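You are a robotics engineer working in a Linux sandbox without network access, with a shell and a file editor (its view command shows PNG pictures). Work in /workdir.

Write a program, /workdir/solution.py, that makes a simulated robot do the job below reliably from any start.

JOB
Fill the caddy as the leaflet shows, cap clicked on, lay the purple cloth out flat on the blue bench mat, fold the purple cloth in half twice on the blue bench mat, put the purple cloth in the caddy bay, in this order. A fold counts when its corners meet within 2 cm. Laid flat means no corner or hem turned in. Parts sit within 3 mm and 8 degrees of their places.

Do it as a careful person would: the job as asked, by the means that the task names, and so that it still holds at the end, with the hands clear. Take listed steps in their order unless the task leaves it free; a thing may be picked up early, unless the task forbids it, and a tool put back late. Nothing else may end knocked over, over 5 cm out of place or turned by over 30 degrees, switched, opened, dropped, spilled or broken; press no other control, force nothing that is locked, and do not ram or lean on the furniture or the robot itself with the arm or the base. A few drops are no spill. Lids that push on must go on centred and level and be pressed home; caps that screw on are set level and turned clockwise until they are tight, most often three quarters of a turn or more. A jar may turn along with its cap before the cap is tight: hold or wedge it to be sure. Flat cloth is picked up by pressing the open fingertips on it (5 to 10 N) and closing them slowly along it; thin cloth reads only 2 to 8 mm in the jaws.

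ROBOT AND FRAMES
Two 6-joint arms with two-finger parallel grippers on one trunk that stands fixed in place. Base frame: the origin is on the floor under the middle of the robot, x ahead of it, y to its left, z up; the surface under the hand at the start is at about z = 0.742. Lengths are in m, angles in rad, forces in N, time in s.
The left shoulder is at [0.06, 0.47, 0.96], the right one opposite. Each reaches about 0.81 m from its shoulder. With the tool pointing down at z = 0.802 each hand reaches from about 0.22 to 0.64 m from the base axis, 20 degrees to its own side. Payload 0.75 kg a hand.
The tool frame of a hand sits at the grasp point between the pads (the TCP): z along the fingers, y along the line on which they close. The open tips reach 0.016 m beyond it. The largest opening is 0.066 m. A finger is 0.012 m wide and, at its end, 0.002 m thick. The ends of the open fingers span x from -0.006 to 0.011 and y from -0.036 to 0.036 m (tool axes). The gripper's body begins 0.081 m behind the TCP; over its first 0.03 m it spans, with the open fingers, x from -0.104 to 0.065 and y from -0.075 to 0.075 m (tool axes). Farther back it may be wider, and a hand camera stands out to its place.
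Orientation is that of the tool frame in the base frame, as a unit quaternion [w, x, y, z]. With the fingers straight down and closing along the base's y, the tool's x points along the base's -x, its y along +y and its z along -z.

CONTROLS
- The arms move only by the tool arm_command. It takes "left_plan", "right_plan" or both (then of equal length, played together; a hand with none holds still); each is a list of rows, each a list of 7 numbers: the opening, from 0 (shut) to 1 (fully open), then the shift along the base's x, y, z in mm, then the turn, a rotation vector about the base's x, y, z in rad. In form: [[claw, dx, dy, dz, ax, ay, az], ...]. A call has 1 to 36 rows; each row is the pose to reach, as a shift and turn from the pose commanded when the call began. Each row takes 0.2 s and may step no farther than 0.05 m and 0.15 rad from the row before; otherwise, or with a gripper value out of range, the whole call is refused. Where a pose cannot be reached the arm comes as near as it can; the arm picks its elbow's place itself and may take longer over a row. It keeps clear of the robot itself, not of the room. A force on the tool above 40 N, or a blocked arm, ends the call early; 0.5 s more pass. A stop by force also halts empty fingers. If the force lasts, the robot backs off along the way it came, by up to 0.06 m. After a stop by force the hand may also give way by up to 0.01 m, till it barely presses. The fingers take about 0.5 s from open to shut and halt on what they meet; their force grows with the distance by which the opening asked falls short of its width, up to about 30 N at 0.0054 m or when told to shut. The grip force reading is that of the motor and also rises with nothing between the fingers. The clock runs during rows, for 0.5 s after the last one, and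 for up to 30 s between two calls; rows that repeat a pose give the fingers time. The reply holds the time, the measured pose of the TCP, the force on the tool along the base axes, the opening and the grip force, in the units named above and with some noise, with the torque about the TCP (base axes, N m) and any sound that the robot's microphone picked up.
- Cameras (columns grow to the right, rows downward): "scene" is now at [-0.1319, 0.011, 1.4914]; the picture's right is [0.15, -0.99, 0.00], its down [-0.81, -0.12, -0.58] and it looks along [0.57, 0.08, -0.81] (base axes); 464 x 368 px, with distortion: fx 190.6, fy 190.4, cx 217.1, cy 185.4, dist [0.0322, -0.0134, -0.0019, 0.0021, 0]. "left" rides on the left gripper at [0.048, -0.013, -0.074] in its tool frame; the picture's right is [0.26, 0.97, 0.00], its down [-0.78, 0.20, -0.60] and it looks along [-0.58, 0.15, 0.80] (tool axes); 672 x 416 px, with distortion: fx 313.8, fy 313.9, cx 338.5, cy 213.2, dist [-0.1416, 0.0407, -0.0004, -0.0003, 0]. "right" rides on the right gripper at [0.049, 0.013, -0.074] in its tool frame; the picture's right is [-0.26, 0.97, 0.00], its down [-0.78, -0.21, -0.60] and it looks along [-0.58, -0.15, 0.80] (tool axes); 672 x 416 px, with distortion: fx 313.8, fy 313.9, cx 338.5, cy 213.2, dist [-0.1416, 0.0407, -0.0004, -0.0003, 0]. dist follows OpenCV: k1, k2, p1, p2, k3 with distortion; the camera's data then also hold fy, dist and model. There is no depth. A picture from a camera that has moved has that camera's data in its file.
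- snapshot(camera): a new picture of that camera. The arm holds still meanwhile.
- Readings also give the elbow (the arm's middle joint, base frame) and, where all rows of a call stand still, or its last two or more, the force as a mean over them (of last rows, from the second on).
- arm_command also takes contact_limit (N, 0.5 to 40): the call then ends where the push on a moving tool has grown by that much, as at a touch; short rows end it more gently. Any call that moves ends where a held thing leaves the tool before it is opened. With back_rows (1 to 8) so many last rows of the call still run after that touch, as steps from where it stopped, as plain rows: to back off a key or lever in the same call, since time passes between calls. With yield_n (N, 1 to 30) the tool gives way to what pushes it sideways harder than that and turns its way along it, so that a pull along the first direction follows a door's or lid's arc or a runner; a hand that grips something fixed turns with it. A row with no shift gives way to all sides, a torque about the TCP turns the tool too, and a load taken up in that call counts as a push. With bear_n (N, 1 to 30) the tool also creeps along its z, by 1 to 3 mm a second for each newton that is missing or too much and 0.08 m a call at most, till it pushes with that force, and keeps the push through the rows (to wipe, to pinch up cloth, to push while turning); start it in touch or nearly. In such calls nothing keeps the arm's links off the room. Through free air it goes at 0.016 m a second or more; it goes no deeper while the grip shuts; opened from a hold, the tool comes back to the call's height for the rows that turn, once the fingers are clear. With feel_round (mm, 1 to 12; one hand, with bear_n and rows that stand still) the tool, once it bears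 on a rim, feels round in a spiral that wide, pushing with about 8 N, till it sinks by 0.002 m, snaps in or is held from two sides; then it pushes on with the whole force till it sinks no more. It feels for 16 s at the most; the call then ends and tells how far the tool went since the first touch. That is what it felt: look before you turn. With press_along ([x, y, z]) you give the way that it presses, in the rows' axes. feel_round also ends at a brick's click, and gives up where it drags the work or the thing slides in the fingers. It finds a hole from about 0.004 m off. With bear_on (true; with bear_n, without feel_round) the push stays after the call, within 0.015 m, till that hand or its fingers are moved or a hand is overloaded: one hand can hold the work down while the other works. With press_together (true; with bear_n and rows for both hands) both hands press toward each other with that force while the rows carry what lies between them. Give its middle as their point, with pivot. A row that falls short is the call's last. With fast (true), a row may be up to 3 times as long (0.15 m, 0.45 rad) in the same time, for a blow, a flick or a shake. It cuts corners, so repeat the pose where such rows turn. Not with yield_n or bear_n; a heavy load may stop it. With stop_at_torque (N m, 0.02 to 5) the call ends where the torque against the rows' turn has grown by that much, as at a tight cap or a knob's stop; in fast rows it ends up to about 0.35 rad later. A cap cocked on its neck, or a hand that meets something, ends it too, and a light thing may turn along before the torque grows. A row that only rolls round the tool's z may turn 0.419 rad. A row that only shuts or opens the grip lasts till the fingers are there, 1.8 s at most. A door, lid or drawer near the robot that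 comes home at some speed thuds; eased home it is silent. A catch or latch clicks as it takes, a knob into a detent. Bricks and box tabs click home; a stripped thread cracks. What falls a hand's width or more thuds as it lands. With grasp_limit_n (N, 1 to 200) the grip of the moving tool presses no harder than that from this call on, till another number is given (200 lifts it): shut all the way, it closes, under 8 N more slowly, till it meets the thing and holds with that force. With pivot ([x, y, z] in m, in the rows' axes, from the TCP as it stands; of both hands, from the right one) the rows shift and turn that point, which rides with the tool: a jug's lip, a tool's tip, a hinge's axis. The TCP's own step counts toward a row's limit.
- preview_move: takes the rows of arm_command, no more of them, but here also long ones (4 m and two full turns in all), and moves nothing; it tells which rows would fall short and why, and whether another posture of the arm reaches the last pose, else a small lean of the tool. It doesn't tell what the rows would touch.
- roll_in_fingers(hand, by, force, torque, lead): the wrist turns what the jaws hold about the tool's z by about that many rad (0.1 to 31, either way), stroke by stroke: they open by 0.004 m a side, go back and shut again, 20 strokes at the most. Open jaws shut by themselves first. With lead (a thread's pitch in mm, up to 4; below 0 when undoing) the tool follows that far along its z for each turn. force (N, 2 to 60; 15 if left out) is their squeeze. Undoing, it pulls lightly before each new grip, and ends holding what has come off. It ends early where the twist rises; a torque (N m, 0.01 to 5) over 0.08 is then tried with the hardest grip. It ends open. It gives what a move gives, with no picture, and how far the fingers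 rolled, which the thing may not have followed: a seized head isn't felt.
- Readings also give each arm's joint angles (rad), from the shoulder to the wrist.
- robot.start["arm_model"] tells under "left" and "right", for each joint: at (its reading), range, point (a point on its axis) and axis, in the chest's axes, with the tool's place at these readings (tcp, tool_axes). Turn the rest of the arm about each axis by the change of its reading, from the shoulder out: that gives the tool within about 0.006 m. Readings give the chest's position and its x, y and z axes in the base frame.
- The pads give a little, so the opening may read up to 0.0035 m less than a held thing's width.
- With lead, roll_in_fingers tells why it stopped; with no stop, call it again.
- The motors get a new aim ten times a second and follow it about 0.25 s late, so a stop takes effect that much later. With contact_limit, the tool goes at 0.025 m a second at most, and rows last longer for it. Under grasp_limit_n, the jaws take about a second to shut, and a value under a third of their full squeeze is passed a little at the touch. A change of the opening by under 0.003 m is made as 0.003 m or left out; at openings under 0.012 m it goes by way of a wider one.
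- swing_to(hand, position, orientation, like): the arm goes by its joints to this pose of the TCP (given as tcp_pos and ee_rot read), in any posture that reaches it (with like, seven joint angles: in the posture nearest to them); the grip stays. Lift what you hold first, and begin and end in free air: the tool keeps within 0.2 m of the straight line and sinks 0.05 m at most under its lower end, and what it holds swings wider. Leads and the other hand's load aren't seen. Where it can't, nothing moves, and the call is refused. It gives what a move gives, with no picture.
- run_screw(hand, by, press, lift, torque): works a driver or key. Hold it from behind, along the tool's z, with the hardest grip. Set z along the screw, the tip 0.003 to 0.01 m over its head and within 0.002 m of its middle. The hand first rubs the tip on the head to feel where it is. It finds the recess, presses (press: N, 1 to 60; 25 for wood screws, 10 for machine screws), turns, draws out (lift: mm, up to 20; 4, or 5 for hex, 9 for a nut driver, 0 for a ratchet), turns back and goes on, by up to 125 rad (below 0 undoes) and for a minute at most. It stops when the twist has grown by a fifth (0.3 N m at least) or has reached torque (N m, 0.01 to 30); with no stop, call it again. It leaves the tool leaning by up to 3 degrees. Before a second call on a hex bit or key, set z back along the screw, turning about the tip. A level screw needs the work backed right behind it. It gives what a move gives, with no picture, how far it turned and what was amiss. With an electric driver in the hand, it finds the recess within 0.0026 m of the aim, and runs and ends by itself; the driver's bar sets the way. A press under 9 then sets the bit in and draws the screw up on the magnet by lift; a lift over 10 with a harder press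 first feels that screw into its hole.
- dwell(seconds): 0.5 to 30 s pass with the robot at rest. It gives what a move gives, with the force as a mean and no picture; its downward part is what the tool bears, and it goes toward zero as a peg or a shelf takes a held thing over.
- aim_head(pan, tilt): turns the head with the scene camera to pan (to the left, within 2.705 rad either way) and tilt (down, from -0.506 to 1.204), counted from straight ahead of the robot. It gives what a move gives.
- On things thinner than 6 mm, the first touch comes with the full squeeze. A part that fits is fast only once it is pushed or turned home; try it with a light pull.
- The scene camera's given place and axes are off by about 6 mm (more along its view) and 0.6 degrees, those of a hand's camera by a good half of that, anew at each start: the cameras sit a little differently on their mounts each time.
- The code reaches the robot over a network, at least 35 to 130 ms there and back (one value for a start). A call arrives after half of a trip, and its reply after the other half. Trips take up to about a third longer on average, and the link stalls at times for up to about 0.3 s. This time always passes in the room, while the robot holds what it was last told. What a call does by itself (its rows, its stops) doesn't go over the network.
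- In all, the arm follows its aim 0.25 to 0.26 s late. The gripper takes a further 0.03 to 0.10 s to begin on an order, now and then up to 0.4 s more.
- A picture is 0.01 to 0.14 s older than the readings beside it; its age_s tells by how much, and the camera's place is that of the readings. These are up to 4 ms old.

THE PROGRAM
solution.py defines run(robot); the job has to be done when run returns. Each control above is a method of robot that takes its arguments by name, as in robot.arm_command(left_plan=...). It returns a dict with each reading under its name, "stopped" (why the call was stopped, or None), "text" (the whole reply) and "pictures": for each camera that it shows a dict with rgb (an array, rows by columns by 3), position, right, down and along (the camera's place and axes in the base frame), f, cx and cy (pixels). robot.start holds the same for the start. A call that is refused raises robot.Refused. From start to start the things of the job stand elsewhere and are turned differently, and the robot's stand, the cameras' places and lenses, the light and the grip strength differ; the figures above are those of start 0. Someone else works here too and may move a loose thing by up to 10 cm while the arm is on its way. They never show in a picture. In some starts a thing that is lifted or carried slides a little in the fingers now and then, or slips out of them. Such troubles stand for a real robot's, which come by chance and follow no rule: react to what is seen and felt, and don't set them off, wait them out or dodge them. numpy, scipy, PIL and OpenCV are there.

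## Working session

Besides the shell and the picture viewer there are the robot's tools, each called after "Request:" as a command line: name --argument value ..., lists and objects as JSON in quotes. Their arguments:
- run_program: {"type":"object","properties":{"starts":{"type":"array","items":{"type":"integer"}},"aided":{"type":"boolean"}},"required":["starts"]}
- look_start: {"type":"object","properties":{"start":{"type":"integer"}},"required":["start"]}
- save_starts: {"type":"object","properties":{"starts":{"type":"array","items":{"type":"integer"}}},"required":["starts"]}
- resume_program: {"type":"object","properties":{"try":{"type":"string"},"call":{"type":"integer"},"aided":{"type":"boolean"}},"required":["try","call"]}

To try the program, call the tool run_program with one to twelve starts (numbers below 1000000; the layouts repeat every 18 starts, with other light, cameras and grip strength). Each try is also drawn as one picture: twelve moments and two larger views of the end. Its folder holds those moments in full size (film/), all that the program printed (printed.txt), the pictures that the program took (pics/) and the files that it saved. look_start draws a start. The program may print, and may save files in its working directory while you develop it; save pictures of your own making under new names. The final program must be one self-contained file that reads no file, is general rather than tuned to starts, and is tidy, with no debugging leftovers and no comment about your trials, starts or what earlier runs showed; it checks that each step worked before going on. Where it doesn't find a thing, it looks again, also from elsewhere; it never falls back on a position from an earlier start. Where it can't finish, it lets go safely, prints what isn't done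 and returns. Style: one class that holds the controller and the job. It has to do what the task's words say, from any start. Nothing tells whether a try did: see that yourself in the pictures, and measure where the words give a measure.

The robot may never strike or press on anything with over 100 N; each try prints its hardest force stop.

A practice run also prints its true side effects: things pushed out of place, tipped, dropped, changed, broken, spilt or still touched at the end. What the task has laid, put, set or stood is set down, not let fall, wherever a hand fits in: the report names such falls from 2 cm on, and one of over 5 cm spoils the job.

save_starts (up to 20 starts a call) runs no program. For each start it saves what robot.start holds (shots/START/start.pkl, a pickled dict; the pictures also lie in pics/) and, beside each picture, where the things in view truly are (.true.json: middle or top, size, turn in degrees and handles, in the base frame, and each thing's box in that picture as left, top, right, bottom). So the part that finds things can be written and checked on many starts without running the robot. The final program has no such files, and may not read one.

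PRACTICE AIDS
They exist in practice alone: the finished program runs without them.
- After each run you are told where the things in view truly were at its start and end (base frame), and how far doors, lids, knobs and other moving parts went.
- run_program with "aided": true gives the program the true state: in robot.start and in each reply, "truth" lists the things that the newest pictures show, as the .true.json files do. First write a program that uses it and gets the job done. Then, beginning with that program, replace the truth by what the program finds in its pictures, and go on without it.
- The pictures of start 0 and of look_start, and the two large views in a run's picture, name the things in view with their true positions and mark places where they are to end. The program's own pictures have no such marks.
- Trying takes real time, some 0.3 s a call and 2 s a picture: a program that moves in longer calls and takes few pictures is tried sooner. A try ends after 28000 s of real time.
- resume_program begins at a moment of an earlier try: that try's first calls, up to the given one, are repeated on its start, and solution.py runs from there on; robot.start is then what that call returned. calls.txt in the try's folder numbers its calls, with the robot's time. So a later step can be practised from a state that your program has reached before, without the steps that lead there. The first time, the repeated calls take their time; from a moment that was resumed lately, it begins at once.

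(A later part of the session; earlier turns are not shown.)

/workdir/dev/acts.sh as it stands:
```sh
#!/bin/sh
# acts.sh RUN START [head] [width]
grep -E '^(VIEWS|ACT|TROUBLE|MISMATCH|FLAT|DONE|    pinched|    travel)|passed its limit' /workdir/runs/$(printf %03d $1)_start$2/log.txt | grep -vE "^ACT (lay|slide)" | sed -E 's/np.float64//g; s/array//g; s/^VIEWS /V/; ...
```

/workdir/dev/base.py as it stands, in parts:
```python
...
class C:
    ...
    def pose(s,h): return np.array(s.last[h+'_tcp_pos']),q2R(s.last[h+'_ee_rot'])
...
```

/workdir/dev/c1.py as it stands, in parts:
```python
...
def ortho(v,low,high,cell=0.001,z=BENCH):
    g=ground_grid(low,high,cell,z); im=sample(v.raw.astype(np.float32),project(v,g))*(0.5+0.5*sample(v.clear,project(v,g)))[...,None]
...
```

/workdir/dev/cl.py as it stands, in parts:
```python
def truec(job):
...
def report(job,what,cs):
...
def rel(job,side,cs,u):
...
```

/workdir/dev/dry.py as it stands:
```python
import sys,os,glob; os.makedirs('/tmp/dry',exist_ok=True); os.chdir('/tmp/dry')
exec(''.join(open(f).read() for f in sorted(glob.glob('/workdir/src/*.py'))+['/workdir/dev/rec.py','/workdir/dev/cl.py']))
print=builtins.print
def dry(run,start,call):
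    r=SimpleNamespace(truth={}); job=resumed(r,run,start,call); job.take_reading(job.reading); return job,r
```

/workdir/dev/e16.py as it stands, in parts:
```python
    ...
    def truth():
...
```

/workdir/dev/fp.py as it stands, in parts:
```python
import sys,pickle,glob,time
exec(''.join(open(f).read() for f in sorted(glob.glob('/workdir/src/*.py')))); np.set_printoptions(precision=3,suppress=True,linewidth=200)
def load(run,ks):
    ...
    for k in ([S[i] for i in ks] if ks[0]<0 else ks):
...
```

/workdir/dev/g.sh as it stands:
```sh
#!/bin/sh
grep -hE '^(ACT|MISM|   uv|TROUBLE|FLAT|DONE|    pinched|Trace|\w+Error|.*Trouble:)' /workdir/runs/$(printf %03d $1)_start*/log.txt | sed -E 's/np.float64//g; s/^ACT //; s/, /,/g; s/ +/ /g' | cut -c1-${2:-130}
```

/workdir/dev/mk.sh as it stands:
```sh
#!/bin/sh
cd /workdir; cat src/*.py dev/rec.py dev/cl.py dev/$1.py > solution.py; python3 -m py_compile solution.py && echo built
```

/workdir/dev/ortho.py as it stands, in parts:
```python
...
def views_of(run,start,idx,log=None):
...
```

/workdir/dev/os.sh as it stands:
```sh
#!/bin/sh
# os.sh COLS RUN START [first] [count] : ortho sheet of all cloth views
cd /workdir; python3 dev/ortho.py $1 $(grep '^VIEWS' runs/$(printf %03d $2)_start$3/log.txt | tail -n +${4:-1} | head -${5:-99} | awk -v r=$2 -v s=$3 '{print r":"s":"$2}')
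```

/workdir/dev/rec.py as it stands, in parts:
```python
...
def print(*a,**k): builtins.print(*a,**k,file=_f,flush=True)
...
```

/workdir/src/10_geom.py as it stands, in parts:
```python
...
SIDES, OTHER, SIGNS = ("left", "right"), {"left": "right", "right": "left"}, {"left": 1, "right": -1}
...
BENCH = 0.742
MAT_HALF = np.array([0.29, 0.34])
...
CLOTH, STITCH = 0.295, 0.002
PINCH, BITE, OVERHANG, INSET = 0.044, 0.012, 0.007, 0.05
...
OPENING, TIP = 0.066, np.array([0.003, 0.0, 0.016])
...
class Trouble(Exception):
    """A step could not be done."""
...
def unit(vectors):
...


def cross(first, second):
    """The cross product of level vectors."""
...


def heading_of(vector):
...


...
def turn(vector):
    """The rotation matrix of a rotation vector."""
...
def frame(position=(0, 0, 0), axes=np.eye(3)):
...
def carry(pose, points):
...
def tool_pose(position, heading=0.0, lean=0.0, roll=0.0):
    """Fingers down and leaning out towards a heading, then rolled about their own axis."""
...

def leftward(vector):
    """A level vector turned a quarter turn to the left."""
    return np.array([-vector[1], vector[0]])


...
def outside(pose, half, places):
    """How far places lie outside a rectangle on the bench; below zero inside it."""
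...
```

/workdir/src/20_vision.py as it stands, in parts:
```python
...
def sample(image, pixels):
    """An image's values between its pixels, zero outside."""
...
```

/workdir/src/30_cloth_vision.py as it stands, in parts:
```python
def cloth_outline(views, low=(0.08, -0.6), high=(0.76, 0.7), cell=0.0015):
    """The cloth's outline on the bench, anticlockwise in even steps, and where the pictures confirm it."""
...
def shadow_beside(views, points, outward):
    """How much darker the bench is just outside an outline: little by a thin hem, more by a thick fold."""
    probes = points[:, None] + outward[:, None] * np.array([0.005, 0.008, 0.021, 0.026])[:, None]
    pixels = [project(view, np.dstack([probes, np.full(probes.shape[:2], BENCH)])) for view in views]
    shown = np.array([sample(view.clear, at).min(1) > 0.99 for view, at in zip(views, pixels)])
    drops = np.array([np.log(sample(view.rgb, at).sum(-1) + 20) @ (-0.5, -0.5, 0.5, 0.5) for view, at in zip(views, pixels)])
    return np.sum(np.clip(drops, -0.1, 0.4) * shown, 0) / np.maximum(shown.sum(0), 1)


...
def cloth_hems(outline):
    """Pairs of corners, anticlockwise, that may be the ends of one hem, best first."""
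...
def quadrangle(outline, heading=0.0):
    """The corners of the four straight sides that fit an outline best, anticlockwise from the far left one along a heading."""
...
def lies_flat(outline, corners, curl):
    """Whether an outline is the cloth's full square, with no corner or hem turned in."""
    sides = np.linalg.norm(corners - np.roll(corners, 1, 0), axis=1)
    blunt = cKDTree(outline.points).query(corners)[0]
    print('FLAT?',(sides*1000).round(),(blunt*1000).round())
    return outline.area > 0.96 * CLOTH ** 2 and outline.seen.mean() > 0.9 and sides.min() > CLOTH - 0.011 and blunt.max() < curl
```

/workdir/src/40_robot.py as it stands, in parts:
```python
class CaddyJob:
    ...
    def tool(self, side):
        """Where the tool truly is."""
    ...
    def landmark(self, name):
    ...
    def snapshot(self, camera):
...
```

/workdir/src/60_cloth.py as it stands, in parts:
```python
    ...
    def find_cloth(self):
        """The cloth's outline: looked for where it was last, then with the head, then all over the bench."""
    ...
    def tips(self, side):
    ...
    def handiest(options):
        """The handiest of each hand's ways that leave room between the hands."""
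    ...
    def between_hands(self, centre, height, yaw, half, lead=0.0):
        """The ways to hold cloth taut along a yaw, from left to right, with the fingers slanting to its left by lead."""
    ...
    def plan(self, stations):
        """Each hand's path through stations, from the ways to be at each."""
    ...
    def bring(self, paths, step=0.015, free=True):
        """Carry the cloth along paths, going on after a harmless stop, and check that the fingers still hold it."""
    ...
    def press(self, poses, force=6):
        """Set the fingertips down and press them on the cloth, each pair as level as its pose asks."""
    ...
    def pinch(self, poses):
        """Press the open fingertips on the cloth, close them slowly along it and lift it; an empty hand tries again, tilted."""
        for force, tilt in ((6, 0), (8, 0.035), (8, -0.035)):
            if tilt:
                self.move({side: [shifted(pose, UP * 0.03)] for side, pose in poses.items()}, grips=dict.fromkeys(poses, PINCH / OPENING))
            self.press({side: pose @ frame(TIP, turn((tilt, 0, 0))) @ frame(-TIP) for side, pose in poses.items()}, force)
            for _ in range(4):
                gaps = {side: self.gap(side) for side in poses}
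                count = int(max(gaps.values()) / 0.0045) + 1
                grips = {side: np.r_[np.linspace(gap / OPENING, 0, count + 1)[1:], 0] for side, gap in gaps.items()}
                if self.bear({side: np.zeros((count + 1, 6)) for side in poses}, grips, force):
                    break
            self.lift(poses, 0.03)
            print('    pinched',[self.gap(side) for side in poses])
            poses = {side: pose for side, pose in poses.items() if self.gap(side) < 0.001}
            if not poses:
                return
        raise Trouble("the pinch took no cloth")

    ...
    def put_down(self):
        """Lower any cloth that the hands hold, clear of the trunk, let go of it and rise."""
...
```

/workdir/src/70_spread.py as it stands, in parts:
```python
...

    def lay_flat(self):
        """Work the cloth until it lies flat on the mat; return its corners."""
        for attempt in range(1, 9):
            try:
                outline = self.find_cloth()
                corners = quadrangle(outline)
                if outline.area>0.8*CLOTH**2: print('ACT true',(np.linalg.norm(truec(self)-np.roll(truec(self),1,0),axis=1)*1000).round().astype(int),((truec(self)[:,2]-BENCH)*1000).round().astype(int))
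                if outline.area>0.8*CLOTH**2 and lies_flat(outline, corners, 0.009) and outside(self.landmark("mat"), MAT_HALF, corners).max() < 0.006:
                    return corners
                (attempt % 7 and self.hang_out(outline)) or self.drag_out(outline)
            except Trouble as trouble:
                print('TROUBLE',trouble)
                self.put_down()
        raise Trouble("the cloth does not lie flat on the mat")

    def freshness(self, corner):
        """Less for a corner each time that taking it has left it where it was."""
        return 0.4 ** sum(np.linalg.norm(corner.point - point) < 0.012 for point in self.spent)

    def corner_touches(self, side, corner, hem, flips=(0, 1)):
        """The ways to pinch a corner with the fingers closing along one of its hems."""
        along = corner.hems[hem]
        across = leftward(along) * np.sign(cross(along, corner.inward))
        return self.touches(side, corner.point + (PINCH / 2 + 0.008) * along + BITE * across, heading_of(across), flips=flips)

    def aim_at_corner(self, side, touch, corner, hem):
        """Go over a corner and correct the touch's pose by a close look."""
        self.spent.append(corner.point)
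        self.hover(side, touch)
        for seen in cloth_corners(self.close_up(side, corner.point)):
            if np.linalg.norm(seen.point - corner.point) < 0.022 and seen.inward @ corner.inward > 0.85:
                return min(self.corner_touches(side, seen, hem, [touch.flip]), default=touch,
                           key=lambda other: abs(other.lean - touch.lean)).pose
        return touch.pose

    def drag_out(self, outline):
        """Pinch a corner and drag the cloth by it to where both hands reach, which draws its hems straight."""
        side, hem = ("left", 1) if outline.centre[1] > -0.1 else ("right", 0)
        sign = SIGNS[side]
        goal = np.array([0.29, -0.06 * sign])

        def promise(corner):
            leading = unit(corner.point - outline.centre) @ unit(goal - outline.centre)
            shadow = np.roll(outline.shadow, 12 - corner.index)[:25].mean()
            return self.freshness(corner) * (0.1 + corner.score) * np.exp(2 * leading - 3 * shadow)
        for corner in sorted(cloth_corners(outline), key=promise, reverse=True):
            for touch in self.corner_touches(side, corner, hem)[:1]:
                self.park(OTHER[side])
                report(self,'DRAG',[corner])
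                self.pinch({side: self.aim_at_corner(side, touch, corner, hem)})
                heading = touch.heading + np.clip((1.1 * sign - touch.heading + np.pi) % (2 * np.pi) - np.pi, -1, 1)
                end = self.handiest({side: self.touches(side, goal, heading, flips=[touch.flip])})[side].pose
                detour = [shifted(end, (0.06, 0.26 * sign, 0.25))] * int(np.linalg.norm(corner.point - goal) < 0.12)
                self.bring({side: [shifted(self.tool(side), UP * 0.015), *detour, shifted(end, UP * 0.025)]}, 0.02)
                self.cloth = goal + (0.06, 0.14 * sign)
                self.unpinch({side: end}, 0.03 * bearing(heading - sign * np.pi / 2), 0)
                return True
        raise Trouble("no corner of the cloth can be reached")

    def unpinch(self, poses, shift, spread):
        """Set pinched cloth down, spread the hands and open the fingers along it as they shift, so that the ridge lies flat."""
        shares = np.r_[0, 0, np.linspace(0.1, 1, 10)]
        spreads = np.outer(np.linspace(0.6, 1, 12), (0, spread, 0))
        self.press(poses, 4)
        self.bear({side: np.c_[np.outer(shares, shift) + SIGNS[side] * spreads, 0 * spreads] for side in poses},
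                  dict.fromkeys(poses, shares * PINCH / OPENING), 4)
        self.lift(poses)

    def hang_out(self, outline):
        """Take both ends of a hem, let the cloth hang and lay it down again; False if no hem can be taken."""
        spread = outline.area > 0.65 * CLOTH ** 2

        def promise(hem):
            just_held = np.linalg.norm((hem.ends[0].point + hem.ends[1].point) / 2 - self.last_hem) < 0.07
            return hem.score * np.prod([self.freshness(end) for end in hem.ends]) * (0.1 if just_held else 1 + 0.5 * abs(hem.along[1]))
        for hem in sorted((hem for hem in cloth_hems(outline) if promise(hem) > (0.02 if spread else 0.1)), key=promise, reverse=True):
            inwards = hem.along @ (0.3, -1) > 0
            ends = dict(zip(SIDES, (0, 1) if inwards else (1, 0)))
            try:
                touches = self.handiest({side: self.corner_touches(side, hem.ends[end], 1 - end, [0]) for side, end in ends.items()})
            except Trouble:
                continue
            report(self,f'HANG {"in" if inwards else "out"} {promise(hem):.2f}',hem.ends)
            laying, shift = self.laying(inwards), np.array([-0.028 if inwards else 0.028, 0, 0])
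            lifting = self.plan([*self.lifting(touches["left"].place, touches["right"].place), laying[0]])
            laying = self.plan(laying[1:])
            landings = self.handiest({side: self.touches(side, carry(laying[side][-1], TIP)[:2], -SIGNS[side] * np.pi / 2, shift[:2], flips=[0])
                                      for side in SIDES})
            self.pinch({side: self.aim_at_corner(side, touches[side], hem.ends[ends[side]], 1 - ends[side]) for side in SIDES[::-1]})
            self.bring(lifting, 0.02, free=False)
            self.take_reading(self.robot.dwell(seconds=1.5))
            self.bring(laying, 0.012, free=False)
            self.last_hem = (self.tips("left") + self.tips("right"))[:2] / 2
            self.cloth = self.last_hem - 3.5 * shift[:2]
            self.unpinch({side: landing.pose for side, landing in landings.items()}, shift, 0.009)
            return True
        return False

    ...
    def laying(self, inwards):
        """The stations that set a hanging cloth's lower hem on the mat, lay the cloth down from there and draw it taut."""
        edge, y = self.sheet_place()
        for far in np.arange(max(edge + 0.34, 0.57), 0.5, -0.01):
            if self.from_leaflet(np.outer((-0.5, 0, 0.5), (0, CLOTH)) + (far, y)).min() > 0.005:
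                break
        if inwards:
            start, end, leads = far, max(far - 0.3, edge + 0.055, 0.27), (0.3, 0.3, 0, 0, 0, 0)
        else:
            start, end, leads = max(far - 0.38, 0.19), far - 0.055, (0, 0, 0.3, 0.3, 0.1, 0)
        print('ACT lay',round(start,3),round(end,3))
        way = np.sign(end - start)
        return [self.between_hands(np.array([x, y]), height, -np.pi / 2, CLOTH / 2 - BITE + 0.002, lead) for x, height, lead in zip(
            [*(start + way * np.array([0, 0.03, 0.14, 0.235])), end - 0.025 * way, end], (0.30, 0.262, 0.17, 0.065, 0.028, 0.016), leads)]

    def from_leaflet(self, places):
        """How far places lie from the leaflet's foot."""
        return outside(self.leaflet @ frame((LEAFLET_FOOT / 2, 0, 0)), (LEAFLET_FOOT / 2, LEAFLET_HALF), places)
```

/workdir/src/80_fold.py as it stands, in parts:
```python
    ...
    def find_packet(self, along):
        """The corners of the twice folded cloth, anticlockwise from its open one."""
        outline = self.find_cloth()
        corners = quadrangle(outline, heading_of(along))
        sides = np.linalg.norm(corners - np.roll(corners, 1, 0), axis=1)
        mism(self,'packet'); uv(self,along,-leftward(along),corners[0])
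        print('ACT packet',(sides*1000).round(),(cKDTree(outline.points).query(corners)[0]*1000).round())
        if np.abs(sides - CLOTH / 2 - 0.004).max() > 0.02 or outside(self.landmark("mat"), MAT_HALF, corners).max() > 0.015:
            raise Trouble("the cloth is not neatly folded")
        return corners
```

View /workdir/pics/a.png

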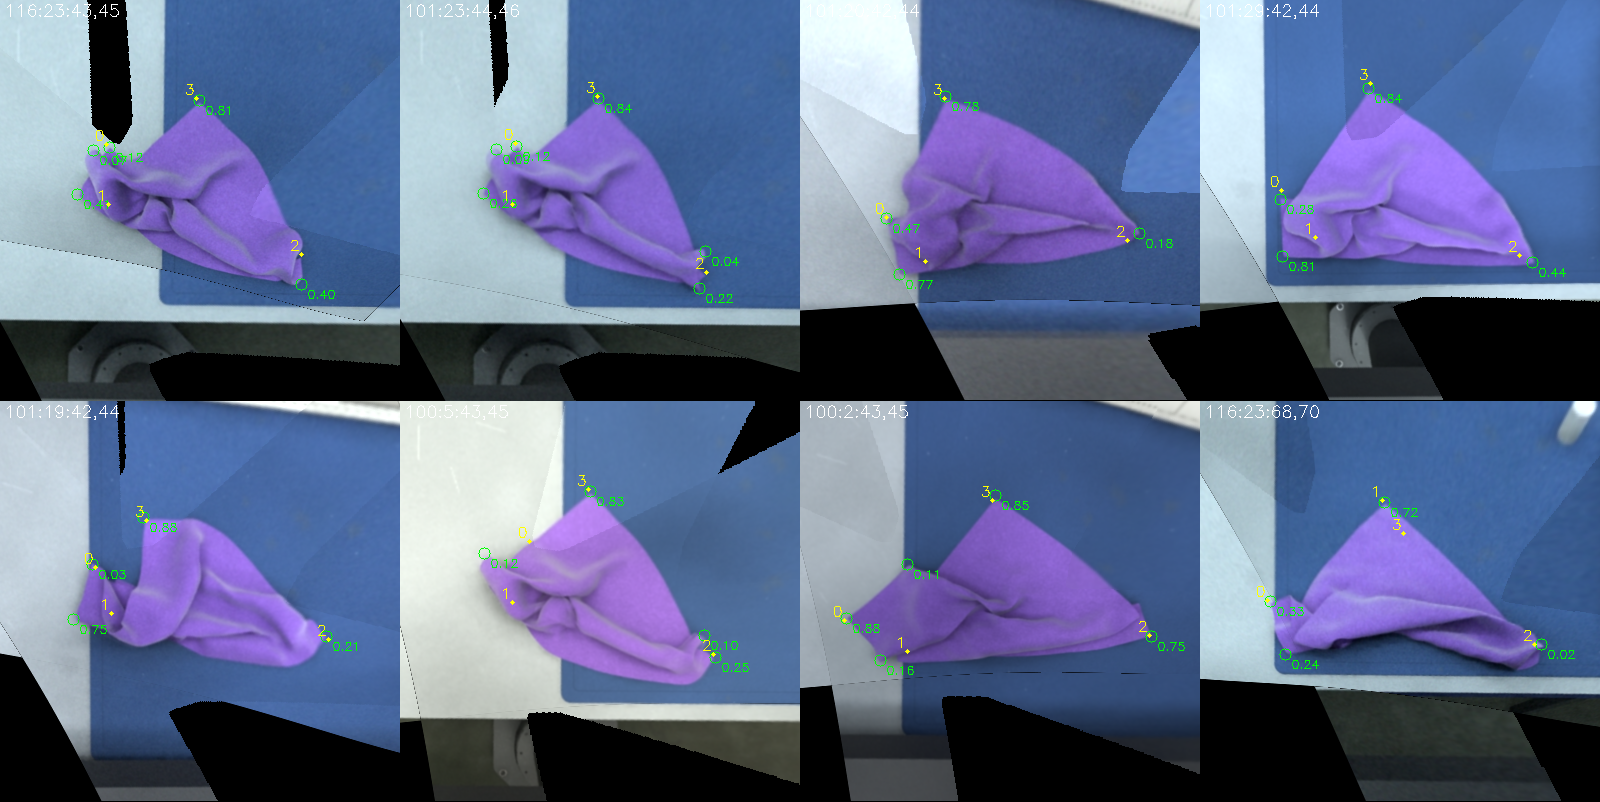

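```bash
cd /workdir; cat > dev/d2.py <<'E'
import sys; __name__='x'; exec(open('/workdir/dev/ortho.py').read())
for a in sys.argv[1:]:
    run,start,idx=a.split(':'); V,job,r=views_of(int(run),int(start),[int(k) for k in idx.split(',')])
    o=cloth_outline(V); C=np.array(r.truth['purple cloth']['own_corners'])[:,:2]; print(a)
    for h in cloth_hems(o)[:3]:
        inwards=h.along@(0.3,-1)>0; ends=dict(zip(SIDES,(0,1) if inwards else (1,0)))
        n=[len(job.corner_touches(s,h.ends[e],1-e,[0])) for s,e in ends.items()]
        print('  ',[(int(np.linalg.norm(C-e.point,axis=1).argmin()),round(np.linalg.norm(C-e.point,axis=1).min()*1000),e.point.round(2).tolist(),round(e.angle,1),round(e.score,2)) for e in h.ends],f'sc {h.score:.2f} len {h.length:.3f} bow {h.bow:.3f}',n)
E
python3 dev/d2.py 116:23:43,45 101:23:44,46 100:5:43,45 115:35:93,95 115:35:165,167| sed 's/np.float64//g; s/0\././g; s/, /,/g'
```

```text
116:23:43,45
   [(2,35,[.29,-.08],(1.5),(.4)),(3,4,[.51,.04],(1.7),(.81))] sc .49 len .251 bow .028 [0,13]
   [(1,39,[.4,.19],(1.7),(.41)),(2,35,[.29,-.08],(1.5),(.4))] sc .18 len .289 bow .025 [13,12]
   [(3,4,[.51,.04],(1.7),(.81)),(1,39,[.4,.19],(1.7),(.41))] sc .10 len .185 bow .031 [11,0]
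101:23:44,46
   [(2,21,[.29,-.07],(1.6),(.22)),(3,3,[.51,.05],(1.6),(.84))] sc .42 len .258 bow .027 [4,13]
   [(2,25,[.33,-.08],(1.1),(.04)),(3,3,[.51,.05],(1.6),(.84))] sc .21 len .224 bow .015 [4,9]
   [(1,38,[.4,.19],(1.8),(.26)),(2,21,[.29,-.07],(1.6),(.22))] sc .12 len .283 bow .026 [13,10]
100:5:43,45
   [(2,5,[.32,-.1],(1.5),(.25)),(3,2,[.52,.05],(1.7),(.83))] sc .50 len .250 bow .011 [6,10]
   [(2,25,[.34,-.08],(1.4),(.1)),(3,2,[.52,.05],(1.7),(.83))] sc .27 len .221 bow .010 [6,9]
   [(0,56,[.44,.18],(1.3),(.12)),(2,5,[.32,-.1],(1.5),(.25))] sc .05 len .304 bow .078 [0,12]
115:35:93,95
   [(2,2,[.27,-.16],(1.8),(.52)),(3,4,[.57,-.17],(1.6),(.49))] sc .71 len .296 bow .010 [0,5]
   [(3,4,[.57,-.17],(1.6),(.49)),(0,33,[.56,.11],(1.6),(.33))] sc .37 len .288 bow .008 [6,10]
   [(3,4,[.57,-.17],(1.6),(.49)),(0,5,[.52,.12],(1.7),(.14))] sc .30 len .294 bow .029 [5,10]
115:35:165,167
   [(2,1,[.26,-.18],(1.6),(.95)),(3,5,[.56,-.16],(1.7),(.4))] sc .79 len .299 bow .012 [0,5]
   [(3,5,[.56,-.16],(1.7),(.4)),(0,5,[.56,.12],(1.6),(.6))] sc .59 len .281 bow .021 [6,12]
   [(1,13,[.26,.1],(2.1),(.07)),(2,1,[.26,-.18],(1.6),(.95))] sc .51 len .279 bow .002 [10,13]
```

```bash
cd /workdir; cat > dev/ed.py <<'E'
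def sub(f,a,b):
    s=open(f).read(); assert s.count(a)==1,(f,a,s.count(a)); open(f,'w').write(s.replace(a,b))
def between(f,a,b,new):
    s=open(f).read(); i=s.index(a); j=s.index(b,i) if b else len(s); open(f,'w').write(s[:i]+new+s[j:])
G,V,CV,R,P,C,S,F,W,J=['/workdir/src/'+n+'.py' for n in('10_geom','20_vision','30_cloth_vision','40_robot','50_parts','60_cloth','70_spread','80_fold','85_stow','90_job')]
E
python3 - <<'E'
exec(open('/workdir/dev/ed.py').read())
between(S,"    def lay_flat","    def freshness",'''    def lay_flat(self):
        """Work the cloth until it lies flat on the mat; return its corners."""
        curl = 0.009
        for attempt in range(1, 9):
            try:
                outline = self.find_cloth()
                corners = quadrangle(outline)
                if outline.area>0.8*CLOTH**2: print('ACT true',(np.linalg.norm(truec(self)-np.roll(truec(self),1,0),axis=1)*1000).round().astype(int),((truec(self)[:,2]-BENCH)*1000).round().astype(int))
                if outline.area > 0.92 * CLOTH ** 2:
                    if lies_flat(outline, corners, curl) and outside(self.landmark("mat"), MAT_HALF, corners).max() < 0.006:
                        return corners
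                    curl = min(curl + 0.005, 0.02)
                stuck = attempt % 5 == 0 and outline.area < 0.6 * CLOTH ** 2
                if stuck or not self.hang_out(outline):
                    self.drag_out(outline)
            except Trouble as trouble:
                print('TROUBLE',trouble)
                self.put_down()
        raise Trouble("the cloth does not lie flat on the mat")

''')
between(S,"    def corner_touches","    def aim_at_corner",'''    def corner_touches(self, side, corner, hem, flips=(0, 1)):
        """The ways to pinch a corner with the fingers closing along one of its hems, or nearly so."""
        along = corner.hems[hem]
        across = leftward(along) * np.sign(cross(along, corner.inward))
        for twist in (0, 0.3, -0.3):
            place = corner.point + (PINCH / 2 + 0.008) * along + (BITE + abs(twist) * PINCH / 2) * across
            found = self.touches(side, place, heading_of(across) + twist, flips=flips)
            if found:
                break
        return found

''')
sub(S,"np.array([0.29, -0.06 * sign])","np.array([0.285, -0.045 * sign])")
between(S,"            try:\n                touches = self.handiest({side: self.corner","            self.pinch({side: self.aim_at_corner(side, touches",'''            laying, shift = self.laying(inwards), np.array([-0.048 if inwards else 0.048, 0, 0])
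            try:
                touches = self.handiest({side: self.corner_touches(side, hem.ends[end], 1 - end, [0]) for side, end in ends.items()})
                lifting = self.plan([*self.lifting(touches["left"].place, touches["right"].place), laying[0]])
                laying = self.plan(laying[1:])
                landings = self.handiest({side: self.touches(side, carry(laying[side][-1], TIP)[:2], -SIGNS[side] * np.pi / 2,
                                                             shift[:2], flips=[0]) for side in SIDES})
            except Trouble:
                print('ACT skip')
                continue
            report(self,f'HANG {"in" if inwards else "out"} {promise(hem):.2f}',hem.ends)
''')
sub(S,"self.last_hem - 3.5 * shift[:2]","self.last_hem - 1.5 * shift[:2]")
sub(S,"self.bring(lifting, 0.02, free=False)","self.bring(lifting, 0.025, free=False)")
between(S,"        for far in np.arange(max(edge","    def from_leaflet",'''        for far in np.arange(max(edge + 0.36, 0.58), 0.5, -0.01):
            if self.from_leaflet(np.outer((-0.5, 0, 0.5), (0, CLOTH)) + (far, y)).min() > 0.005:
                break
        start, end = (far, max(far - 0.28, edge + 0.085, 0.29)) if inwards else (0.19, min(far, 0.58) - 0.078)
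        print('ACT lay',round(start,3),round(end,3))
        way = np.sign(end - start)
        steps = ((start, 0.30), (start + 0.03 * way, 0.262), (start + 0.135 * way, 0.17), (end - 0.035 * way, 0.08),
                 (end + 0.008 * way, 0.05), (end, 0.018))
        return [self.between_hands(np.array([x, y]), height, -np.pi / 2, CLOTH / 2 - BITE + 0.002, np.clip(3 * (x - 0.48), 0, 0.3))
                for x, height in steps]

''')
sub(CV,"sides.min() > CLOTH - 0.011","sides.min() > CLOTH - 0.012")
E
cat > dev/d3.py <<'E'
import sys; __name__='x'; exec(open('/workdir/dev/ortho.py').read())
import time
for run,start,k in ((116,23,45),(115,35,95),(101,19,44),(101,20,44),(100,5,45)):
    job,r=dry(run,start,k)
    for a in job.arms.values(): a.flip=0
    for inwards in (0,1):
        t=time.time(); L=job.plan(job.laying(inwards)); shift=np.array([-0.048 if inwards else 0.048,0])
        print(start,inwards,[[round(t.lean,1) for t in job.touches(s,carry(L[s][-1],TIP)[:2],-SIGNS[s]*np.pi/2,shift,flips=[0])[:1]] for s in SIDES],round(time.time()-t,1))
E
python3 dev/d3.py 2>&1 | sed 's/np.float64//g' | paste - -
```

```text
ACT lay 0.19 0.502	23 0 [[(0.5)], [(0.1)]] 0.7
ACT lay 0.624 0.349	23 1 [[(0.1)], [(0.1)]] 0.7
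ACT lay 0.19 0.502	35 0 [[(0.2)], [(0.3)]] 0.4
ACT lay 0.581 0.306	35 1 [[(0.1)], [(0.1)]] 0.6
ACT lay 0.19 0.492	19 0 [[(0.1)], [(0.1)]] 0.5
ACT lay 0.57 0.29	19 1 [[(0.1)], [(0.1)]] 0.8
ACT lay 0.19 0.442	20 0 [[(0.1)], [(0.1)]] 0.5
ACT lay 0.52 0.29	20 1 [[(0.1)], [(0.1)]] 0.9
ACT lay 0.19 0.502	5 0 [[(0.5)], [(0.1)]] 0.7
ACT lay 0.623 0.348	5 1 [[(0.1)], [(0.1)]] 0.7
```

```bash
cd /workdir; python3 - <<'E'
exec(open('/workdir/dev/ed.py').read())
sub(S,"np.arange(max(edge + 0.36, 0.58), 0.5, -0.01)","np.arange(max(edge + 0.345, 0.58), 0.5, -0.005)")
sub(S,"(far, max(far - 0.28, edge + 0.085, 0.29)) if inwards else (0.19,","(far + 0.015, max(far - 0.285, edge + 0.085, 0.29)) if inwards else (0.185,")
sub(S,"(start + 0.03 * way, 0.262), (start + 0.135 * way, 0.17)","(start + 0.008 * way, 0.265), (start + 0.115 * way, 0.17)")
E
python3 dev/d3.py 2>&1 | sed 's/np.float64//g' | paste - - | head -4; sh dev/mk.sh e45
```

```text
ACT lay 0.185 0.502	23 0 [[(0.5)], [(0.1)]] 0.9
ACT lay 0.624 0.349	23 1 [[(0.1)], [(0.1)]] 1.3
ACT lay 0.185 0.502	35 0 [[(0.2)], [(0.3)]] 0.9
ACT lay 0.595 0.306	35 1 [[(0.1)], [(0.1)]] 1.3
built
```

Request:
run_program --starts '[23]' --aided true

```text
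start 23: the program ran to its end; ended at 654 s after 230 calls; force stops 0; side effects: none; picture: runs/117_start23/film.png
truly, at the start (base frame, m): screen cleaner bottle middle [0.647, -0.424, 0.791], turned -117.0 degrees; swab tube middle [0.618, -0.549, 0.784], turned -84.0 degrees; dust brush middle [0.651, -0.476, 0.793], turned -113.0 degrees; spray cap middle [0.559, -0.263, 0.756], turned 166.0 degrees; purple cloth middle [0.451, 0.186, 0.754], its own corners [[0.46, 0.247, 0.744], [0.408, 0.181, 0.741], [0.442, 0.055, 0.743], [0.541, 0.257, 0.741]], 29% lying open; blue bench mat top [0.555, -0.25, 0.742], turned -90.0 degrees; caddy bay top [0.401, -0.435, 0.746], turned -90.0 degrees; cleaning caddy middle [0.435, -0.435, 0.757], turned -90.0 degrees
truly, at the end (base frame, m): screen cleaner bottle middle [0.647, -0.424, 0.791], turned -117.0 degrees; swab tube middle [0.618, -0.549, 0.784], turned -84.0 degrees; dust brush middle [0.651, -0.476, 0.793], turned -113.0 degrees; spray cap middle [0.559, -0.263, 0.756], turned 166.0 degrees; purple cloth middle [0.475, 0.005, 0.747], its own corners [[0.48, 0.099, 0.743], [0.471, 0.099, 0.745], [0.498, 0.109, 0.741], [0.48, 0.099, 0.756]], 28% lying open; blue bench mat top [0.555, -0.25, 0.742], turned -90.0 degrees; caddy bay top [0.401, -0.435, 0.746], turned -90.0 degrees; cleaning caddy middle [0.435, -0.435, 0.757], turned -90.0 degrees; red scrap tray middle [0.48, 0.47, 0.754], turned -90.0 degrees; grey bumper middle [0.414, 0.695, 0.771], turned -90.0 degrees; phone bezel middle [0.48, 0.695, 0.77], turned -90.0 degrees; cracked display middle [0.48, 0.695, 0.768], turned -90.0 degrees; rugged phone body middle [0.48, 0.695, 0.763], turned -90.0 degrees; orange bumper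 middle [0.546, 0.695, 0.771], turned -90.0 degrees
```

```bash
cd /workdir; sh dev/acts.sh 117 23 99 70; grep "  uv" runs/117*/log.txt
```

```text
V25,27 a0.27 t0.29|skip|skip|skip|DRAG [(2,5)]|p [.24]
V44,46 a0.35 t0.37|HANG out 0.28 [(2,4),(3,4)]|p [.28,.24]
V68,70 a0.84 t0.85|t[246 288 282 277] [1 2 5 1]|skip|HANG out 0.30 [(3,24),(0,3)]|p [.24,.24]
V93,95 a0.9 t0.89|t[276 245 293 225] [1 1 5 3]|HANG in 1.35 [(1,4),(2,6)]|p [.24,.24]
V117,119 a0.96 t0.96|t[293 272 295 292] [1 1 6 1]|FLAT? [296 277 297 295.] [6 5 2 5.]|HANG out 1.12 [(3,7),(0,7)]|p [.24,.24]
V141,143 a0.93 t0.9|t[291 291 295 238] [1 1 8 1]|FLAT? [301 283 294 264.] [7 3 4 3.]|skip|HANG out 0.09 [(3,30),(0,8)]|p [.32,.24]
V165,167 a0.93 t0.91|t[288 291 296 235] [1 1 8 1]|FLAT? [300 283 296 266.] [7 3 4 4.]|HANG in 0.26 [(1,4),(2,7)]|p [.28,.24]
V188,190 a1.0 t0.98|t[289 295 297 296] [1 1 6 3]|FLAT? [294 295 300 297.] [3 2 3 4.]|DONE flat [289 295 297 296.] [1 1 6 3.] 0.98|p [.24,.28]|M half 0.300 0.135 0.54 [5,11,291,294,299,301] z [5,5,5,1]|p .24|stayed 0.0 0.51 .24 
V227,229 a0.27 t0.28|M packet [9,13,14,21,25,29] z [1,3,-1,14]|packet [159 164 148 149.] [11 6 0 1.]|T:the cloth is not neatly folded|T:final the cloth could not be folded and stowed|M end [9,13,14,21,25,29] z [1,3,-1,14]|
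   uv [(-16, 5, 1), (-22, -1, 3), (4, 9, -1), (-16, 5, 14)]
```

```bash
cd /workdir; sh dev/os.sh 4 117 23 && echo ok
```

```text
ok
```

View /workdir/pics/a.png

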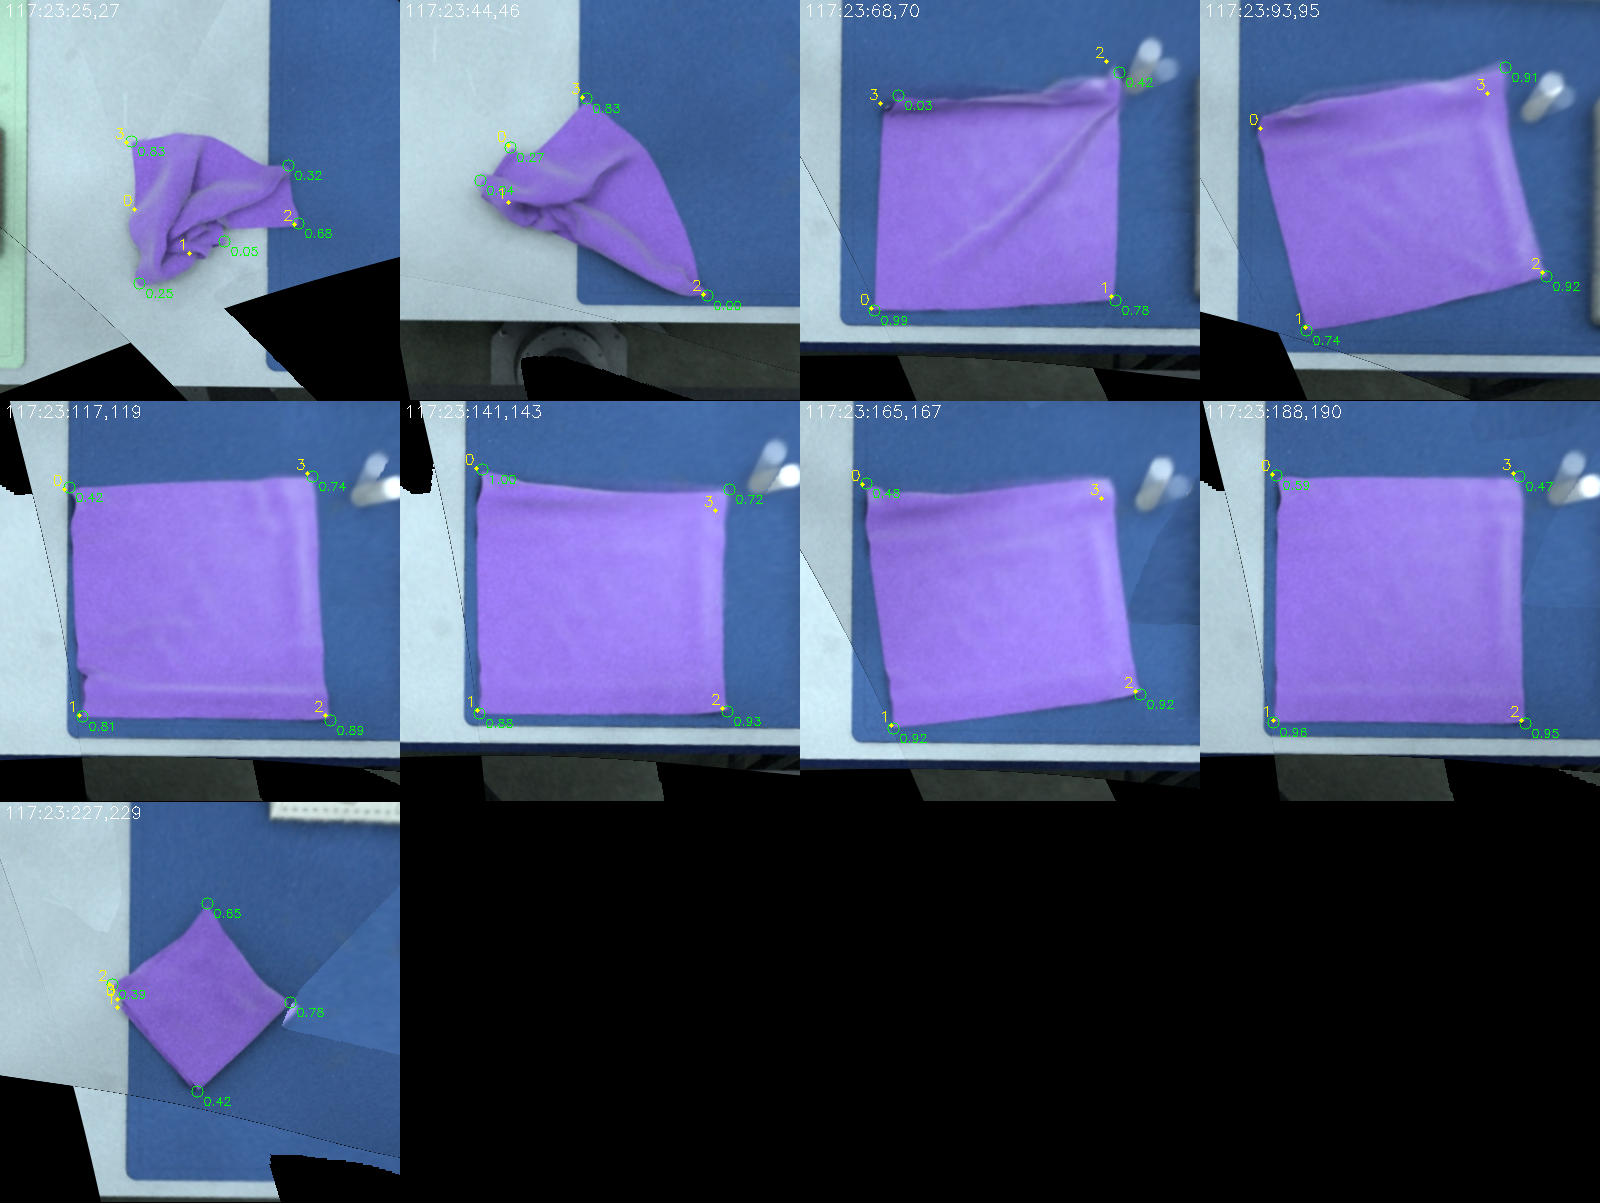

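```bash
cd /workdir; grep -E "stayed|     pin|slide" runs/117*/log.txt runs/109*/log.txt runs/104*/log.txt | cut -d: -f2- | tr '\n' ';' | sed 's/ \+/ /g; s/, /,/g'; echo; grep -h "  uv" runs/104*/log.txt; python3 dev/d2.py 117:23:68,70 117:23:141,143 117:23:25,27 | sed 's/np.float64//g; s/0\././g; s/, /,/g'; python3 - <<'E'
import pickle,numpy as np
log=pickle.load(open('/workdir/runs/117_start23/log.pkl','rb'))
for k,(n,kw,r) in enumerate(log):
    if k>188 and n=='snapshot':
        t=[t for t in r.get('truth',[]) if t['name']=='purple cloth']
        if t: print(k,kw['camera'][0],((np.array(t[0]['own_corners'])-(0,0,0.742))*1000).round().astype(int).tolist())
E
```

```text
ACT slide 0.0 [39,25];ACT slide 0.0 [22,37]; pin -4.9 0.0368; pin -6.1 0.0292; pin -1.2 0.0216; pin 1.9 0.014; pin 1.3 0.0024;ACT stayed 0.0 0.51 0.0024 [[250,49,-40],[242,56,-40],[4,24,37],[5,27,22]]; pin -5.0 0.0367; pin -4.8 0.0293; pin -3.1 0.0219; pin -1.3 0.0144; pin 2.1 0.0025;ACT stayed 0.0 0.73 0.0025 [[240,47,-45],[5,28,27],[1,27,19],[239,43,-46]]; pin 0.2 0.0312; pin 0.6 0.0241; pin -0.5 0.0175; pin -4.2 0.0029; pin -4.8 0.0367; pin -3.4 0.0292; pin 0.0 0.0221; pin 0.3 0.015; pin 0.9 0.0065; pin 2.2 0.0026;ACT stayed 0.0 0.0 0.0026 [[238,53,-43],[-15,51,0],[-8,32,10],[235,47,-45]];
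   uv [(-3, -11, 3), (-15, -5, 5), (-16, 2, 7), (-5, -5, 1)]
   uv [(-4, 3, 3), (-15, 9, 5), (-17, 16, 7), (-5, 8, 1)]
117:23:68,70
   [(1,6,[.29,-.24],(1.7),(.78)),(2,19,[.57,-.25],(1.5),(.42))] sc .75 len .274 bow .005 [0,1]
   [(3,24,[.54,.02],(2.2),(.03)),(0,3,[.28,.05],(1.5),(.99))] sc .29 len .260 bow .016 [13,1]
   [(2,19,[.57,-.25],(1.5),(.42)),(3,24,[.54,.02],(2.2),(.03))] sc .17 len .266 bow .014 [0,1]
117:23:141,143
   [(3,30,[.54,-.23],(1.4),(.72)),(0,8,[.57,.06],(1.5),(1.0))] sc .92 len .297 bow .013 [1,9]
   [(2,6,[.28,-.23],(1.6),(.93)),(3,30,[.54,-.23],(1.4),(.72))] sc .88 len .267 bow .007 [0,9]
   [(0,8,[.57,.06],(1.5),(1.0)),(1,4,[.28,.07],(1.6),(.88))] sc .02 len .293 bow .008 [12,0]
117:23:25,27
   [(2,5,[.44,.05],(1.3),(.68)),(3,7,[.54,.25],(1.6),(.83))] sc .30 len .223 bow .055 [12,0]
   [(2,71,[.51,.06],(1.8),(.32)),(3,7,[.54,.25],(1.6),(.83))] sc .23 len .191 bow .022 [12,0]
   [(1,70,[.37,.24],(1.4),(.25)),(2,5,[.44,.05],(1.3),(.68))] sc .08 len .204 bow .028 [13,0]
190 l [[576, 76, 1], [281, 75, 1], [281, -222, 6], [577, -213, 3]]
192 l [[576, 76, 1], [281, 75, 1], [281, -222, 6], [577, -213, 3]]
194 r [[576, 76, 1], [281, 75, 1], [281, -222, 6], [577, -213, 3]]
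205 l [[480, 99, 5], [475, 101, 5], [255, -101, 5], [265, -100, 1]]
207 l [[480, 99, 5], [475, 101, 5], [255, -101, 5], [265, -101, 1]]
210 l [[480, 99, 5], [475, 100, 5], [255, -101, 5], [265, -101, 1]]
221 l [[480, 98, 5], [470, 98, 5], [313, -84, 82], [312, -81, 67]]
227 l [[480, 99, 1], [471, 99, 3], [498, 109, -1], [480, 99, 14]]
229 l [[480, 99, 1], [471, 99, 3], [498, 109, -1], [480, 99, 14]]
```

```bash
cd /workdir; cat > dev/d4.py <<'E'
import glob,re,pickle,numpy as np,os
def C(log,k):
    for x in log[k::-1]:
        t=[t for t in x[2].get('truth') or [] if t['name']=='purple cloth']
        if t: return np.array(t[0]['own_corners'])
for d in sorted(glob.glob('/workdir/runs/*_start*')):
    if not os.path.exists(d+'/log.txt') or int(d.split('/')[-1][:3])<72: continue
    k=0; flat=None; L=open(d+'/log.txt').read().split('\n')
    if not any(l.startswith('MISMATCH half') for l in L): continue
    log=pickle.load(open(d+'/log.pkl','rb'))
    for l in L:
        m=re.match(r'  #(\d+)',l)
        if m: k=int(m[1])
        if l.startswith('DONE flat'): flat=C(log,k)
        if l.startswith('MISMATCH half') and flat is not None:
            c=C(log,k); top=np.argsort(flat[:,0])[:2]; bot=np.argsort(flat[:,0])[2:]
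            top=top[np.argsort(c[top,1])]; bot=bot[np.argsort(c[bot,1])]
            u=(c[top[1]]+c[bot[1]]-c[top[0]]-c[bot[0]])[:2]; u/=np.linalg.norm(u); v=np.array([u[1],-u[0]])
            print(d.split('/')[-1],'near,far (u,v) top-bottom',[((c[a]-c[b])[:2]@np.c_[u,v]*1000).round().astype(int).tolist() for a,b in zip(top,bot)])
E
python3 dev/d4.py
```

```text
073_start2 near,far (u,v) top-bottom [[-1, -6], [-1, -1]]
079_start1 near,far (u,v) top-bottom [[8, -4], [2, -9]]
087_start2 near,far (u,v) top-bottom [[15, 1], [4, -2]]
087_start29 near,far (u,v) top-bottom [[11, -8], [4, -4]]
099_start202 near,far (u,v) top-bottom [[5, -6], [6, -2]]
101_start19 near,far (u,v) top-bottom [[6, -10], [7, -5]]
101_start20 near,far (u,v) top-bottom [[6, -2], [2, -2]]
101_start29 near,far (u,v) top-bottom [[20, 1], [10, 24]]
117_start23 near,far (u,v) top-bottom [[-7, -7], [-2, -5]]
```

```bash
cd /workdir; python3 - <<'E'
exec(open('/workdir/dev/ed.py').read())
sub(CV,"""    shown = np.array([sample(view.clear, at).min(1) > 0.99 for view, at in zip(views, pixels)])
""","""    shown = np.array([(sample(view.clear, at).min(1) > 0.99) & (np.ptp(sample(view.maps["mat"], at)[:, 1:], axis=1) < 0.4)
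                      for view, at in zip(views, pixels)])
""")
sub(S,"""        self.press(poses, 4)
""","""        self.press({side: tilted(pose, -0.045 * np.sign(pose[:3, 1] @ shift)) for side, pose in poses.items()}, 4)
        print('ACT tilt',[round(float(self.tool(side)[2,1]*np.sign(pose[:3,1]@shift)),3) for side,pose in poses.items()],[rel(self,side,[int(np.argmin(np.linalg.norm(truec(self)-self.tips(side),axis=1)))],unit(shift[:2]))[0] for side in poses if self.robot.snapshot(camera=side)])
""")
sub(C,"pose @ frame(TIP, turn((tilt, 0, 0))) @ frame(-TIP) for","tilted(pose, tilt) for")
sub(G,"def leftward(vector):",'''def tilted(pose, angle):
    """A tool's pose turned about its fingertips so that the one on its y side goes down."""
    return pose @ frame(TIP, turn((angle, 0, 0))) @ frame(-TIP)


def leftward(vector):''')
sub(S,"-0.045 * np.sign(pose[:3, 1] @ shift)","0.045 * np.sign(pose[:3, 1] @ shift)")
sub(S,"np.array([-0.048 if inwards else 0.048, 0, 0])","np.array([-0.058 if inwards else 0.058, 0, 0])")
sub(S,"max(far - 0.285, edge + 0.085, 0.29))","max(far - 0.275, edge + 0.093, 0.3))")
sub(S,"min(far, 0.58) - 0.078)","min(far, 0.58) - 0.083)")
sub(S,"""shift, 0.009)
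            return True""","""shift, 0.009)
            self.spent = []
            return True""")
sub(F,"corners).max() > 0.015:","corners).max() > 0.035:")
E
python3 - <<'E'
exec(open('/workdir/dev/dry.py').read())
p=tool_pose((0,0,0)); q=tilted(p,0.1); print(q[:3,1].round(2))
E
python3 dev/d2.py 117:23:68,70 117:23:141,143 116:23:43,45 101:20:42,44 101:29:42,44 101:19:42,44 | sed 's/np.float64//g; s/0\././g; s/, /,/g' | awk '/^1/{n=0} n++<3'; python3 dev/d3.py 2>&1 | sed 's/np.float64//g' | paste - - | grep -c "\[\]"; sh dev/mk.sh e45
```

```text
[ 0.   1.  -0.1]
117:23:68,70
   [(0,3,[.28,.05],(1.5),(.99)),(1,6,[.29,-.24],(1.7),(.78))] sc .92 len .289 bow .005 [11,13]
   [(1,6,[.29,-.24],(1.7),(.78)),(2,19,[.57,-.25],(1.5),(.42))] sc .75 len .274 bow .005 [0,1]
117:23:141,143
   [(1,4,[.28,.07],(1.6),(.88)),(2,6,[.28,-.23],(1.6),(.93))] sc .95 len .298 bow .004 [12,13]
   [(2,6,[.28,-.23],(1.6),(.93)),(3,30,[.54,-.23],(1.4),(.72))] sc .88 len .267 bow .007 [0,9]
116:23:43,45
   [(2,35,[.29,-.08],(1.5),(.4)),(3,4,[.51,.04],(1.7),(.81))] sc .49 len .251 bow .028 [6,13]
   [(1,39,[.4,.19],(1.7),(.41)),(2,35,[.29,-.08],(1.5),(.4))] sc .20 len .289 bow .025 [13,12]
101:20:42,44
   [(2,16,[.29,-.08],(1.2),(.18)),(3,2,[.46,.16],(1.7),(.78))] sc .53 len .284 bow .029 [13,12]
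   [(1,35,[.24,.21],(1.7),(.77)),(2,16,[.29,-.08],(1.2),(.18))] sc .32 len .292 bow .015 [13,13]
101:29:42,44
   [(2,17,[.29,-.08],(1.2),(.44)),(3,7,[.49,.12],(1.7),(.84))] sc .53 len .286 bow .029 [13,13]
   [(1,46,[.29,.22],(1.7),(.81)),(2,17,[.29,-.08],(1.2),(.44))] sc .44 len .300 bow .006 [13,13]
101:19:42,44
   [(2,4,[.32,-.09],(1.8),(.21)),(3,5,[.46,.13],(1.6),(.88))] sc .38 len .262 bow .037 [11,10]
   [(1,46,[.34,.21],(1.6),(.75)),(2,4,[.32,-.09],(1.8),(.21))] sc .22 len .304 bow .040 [13,13]
0
built
```

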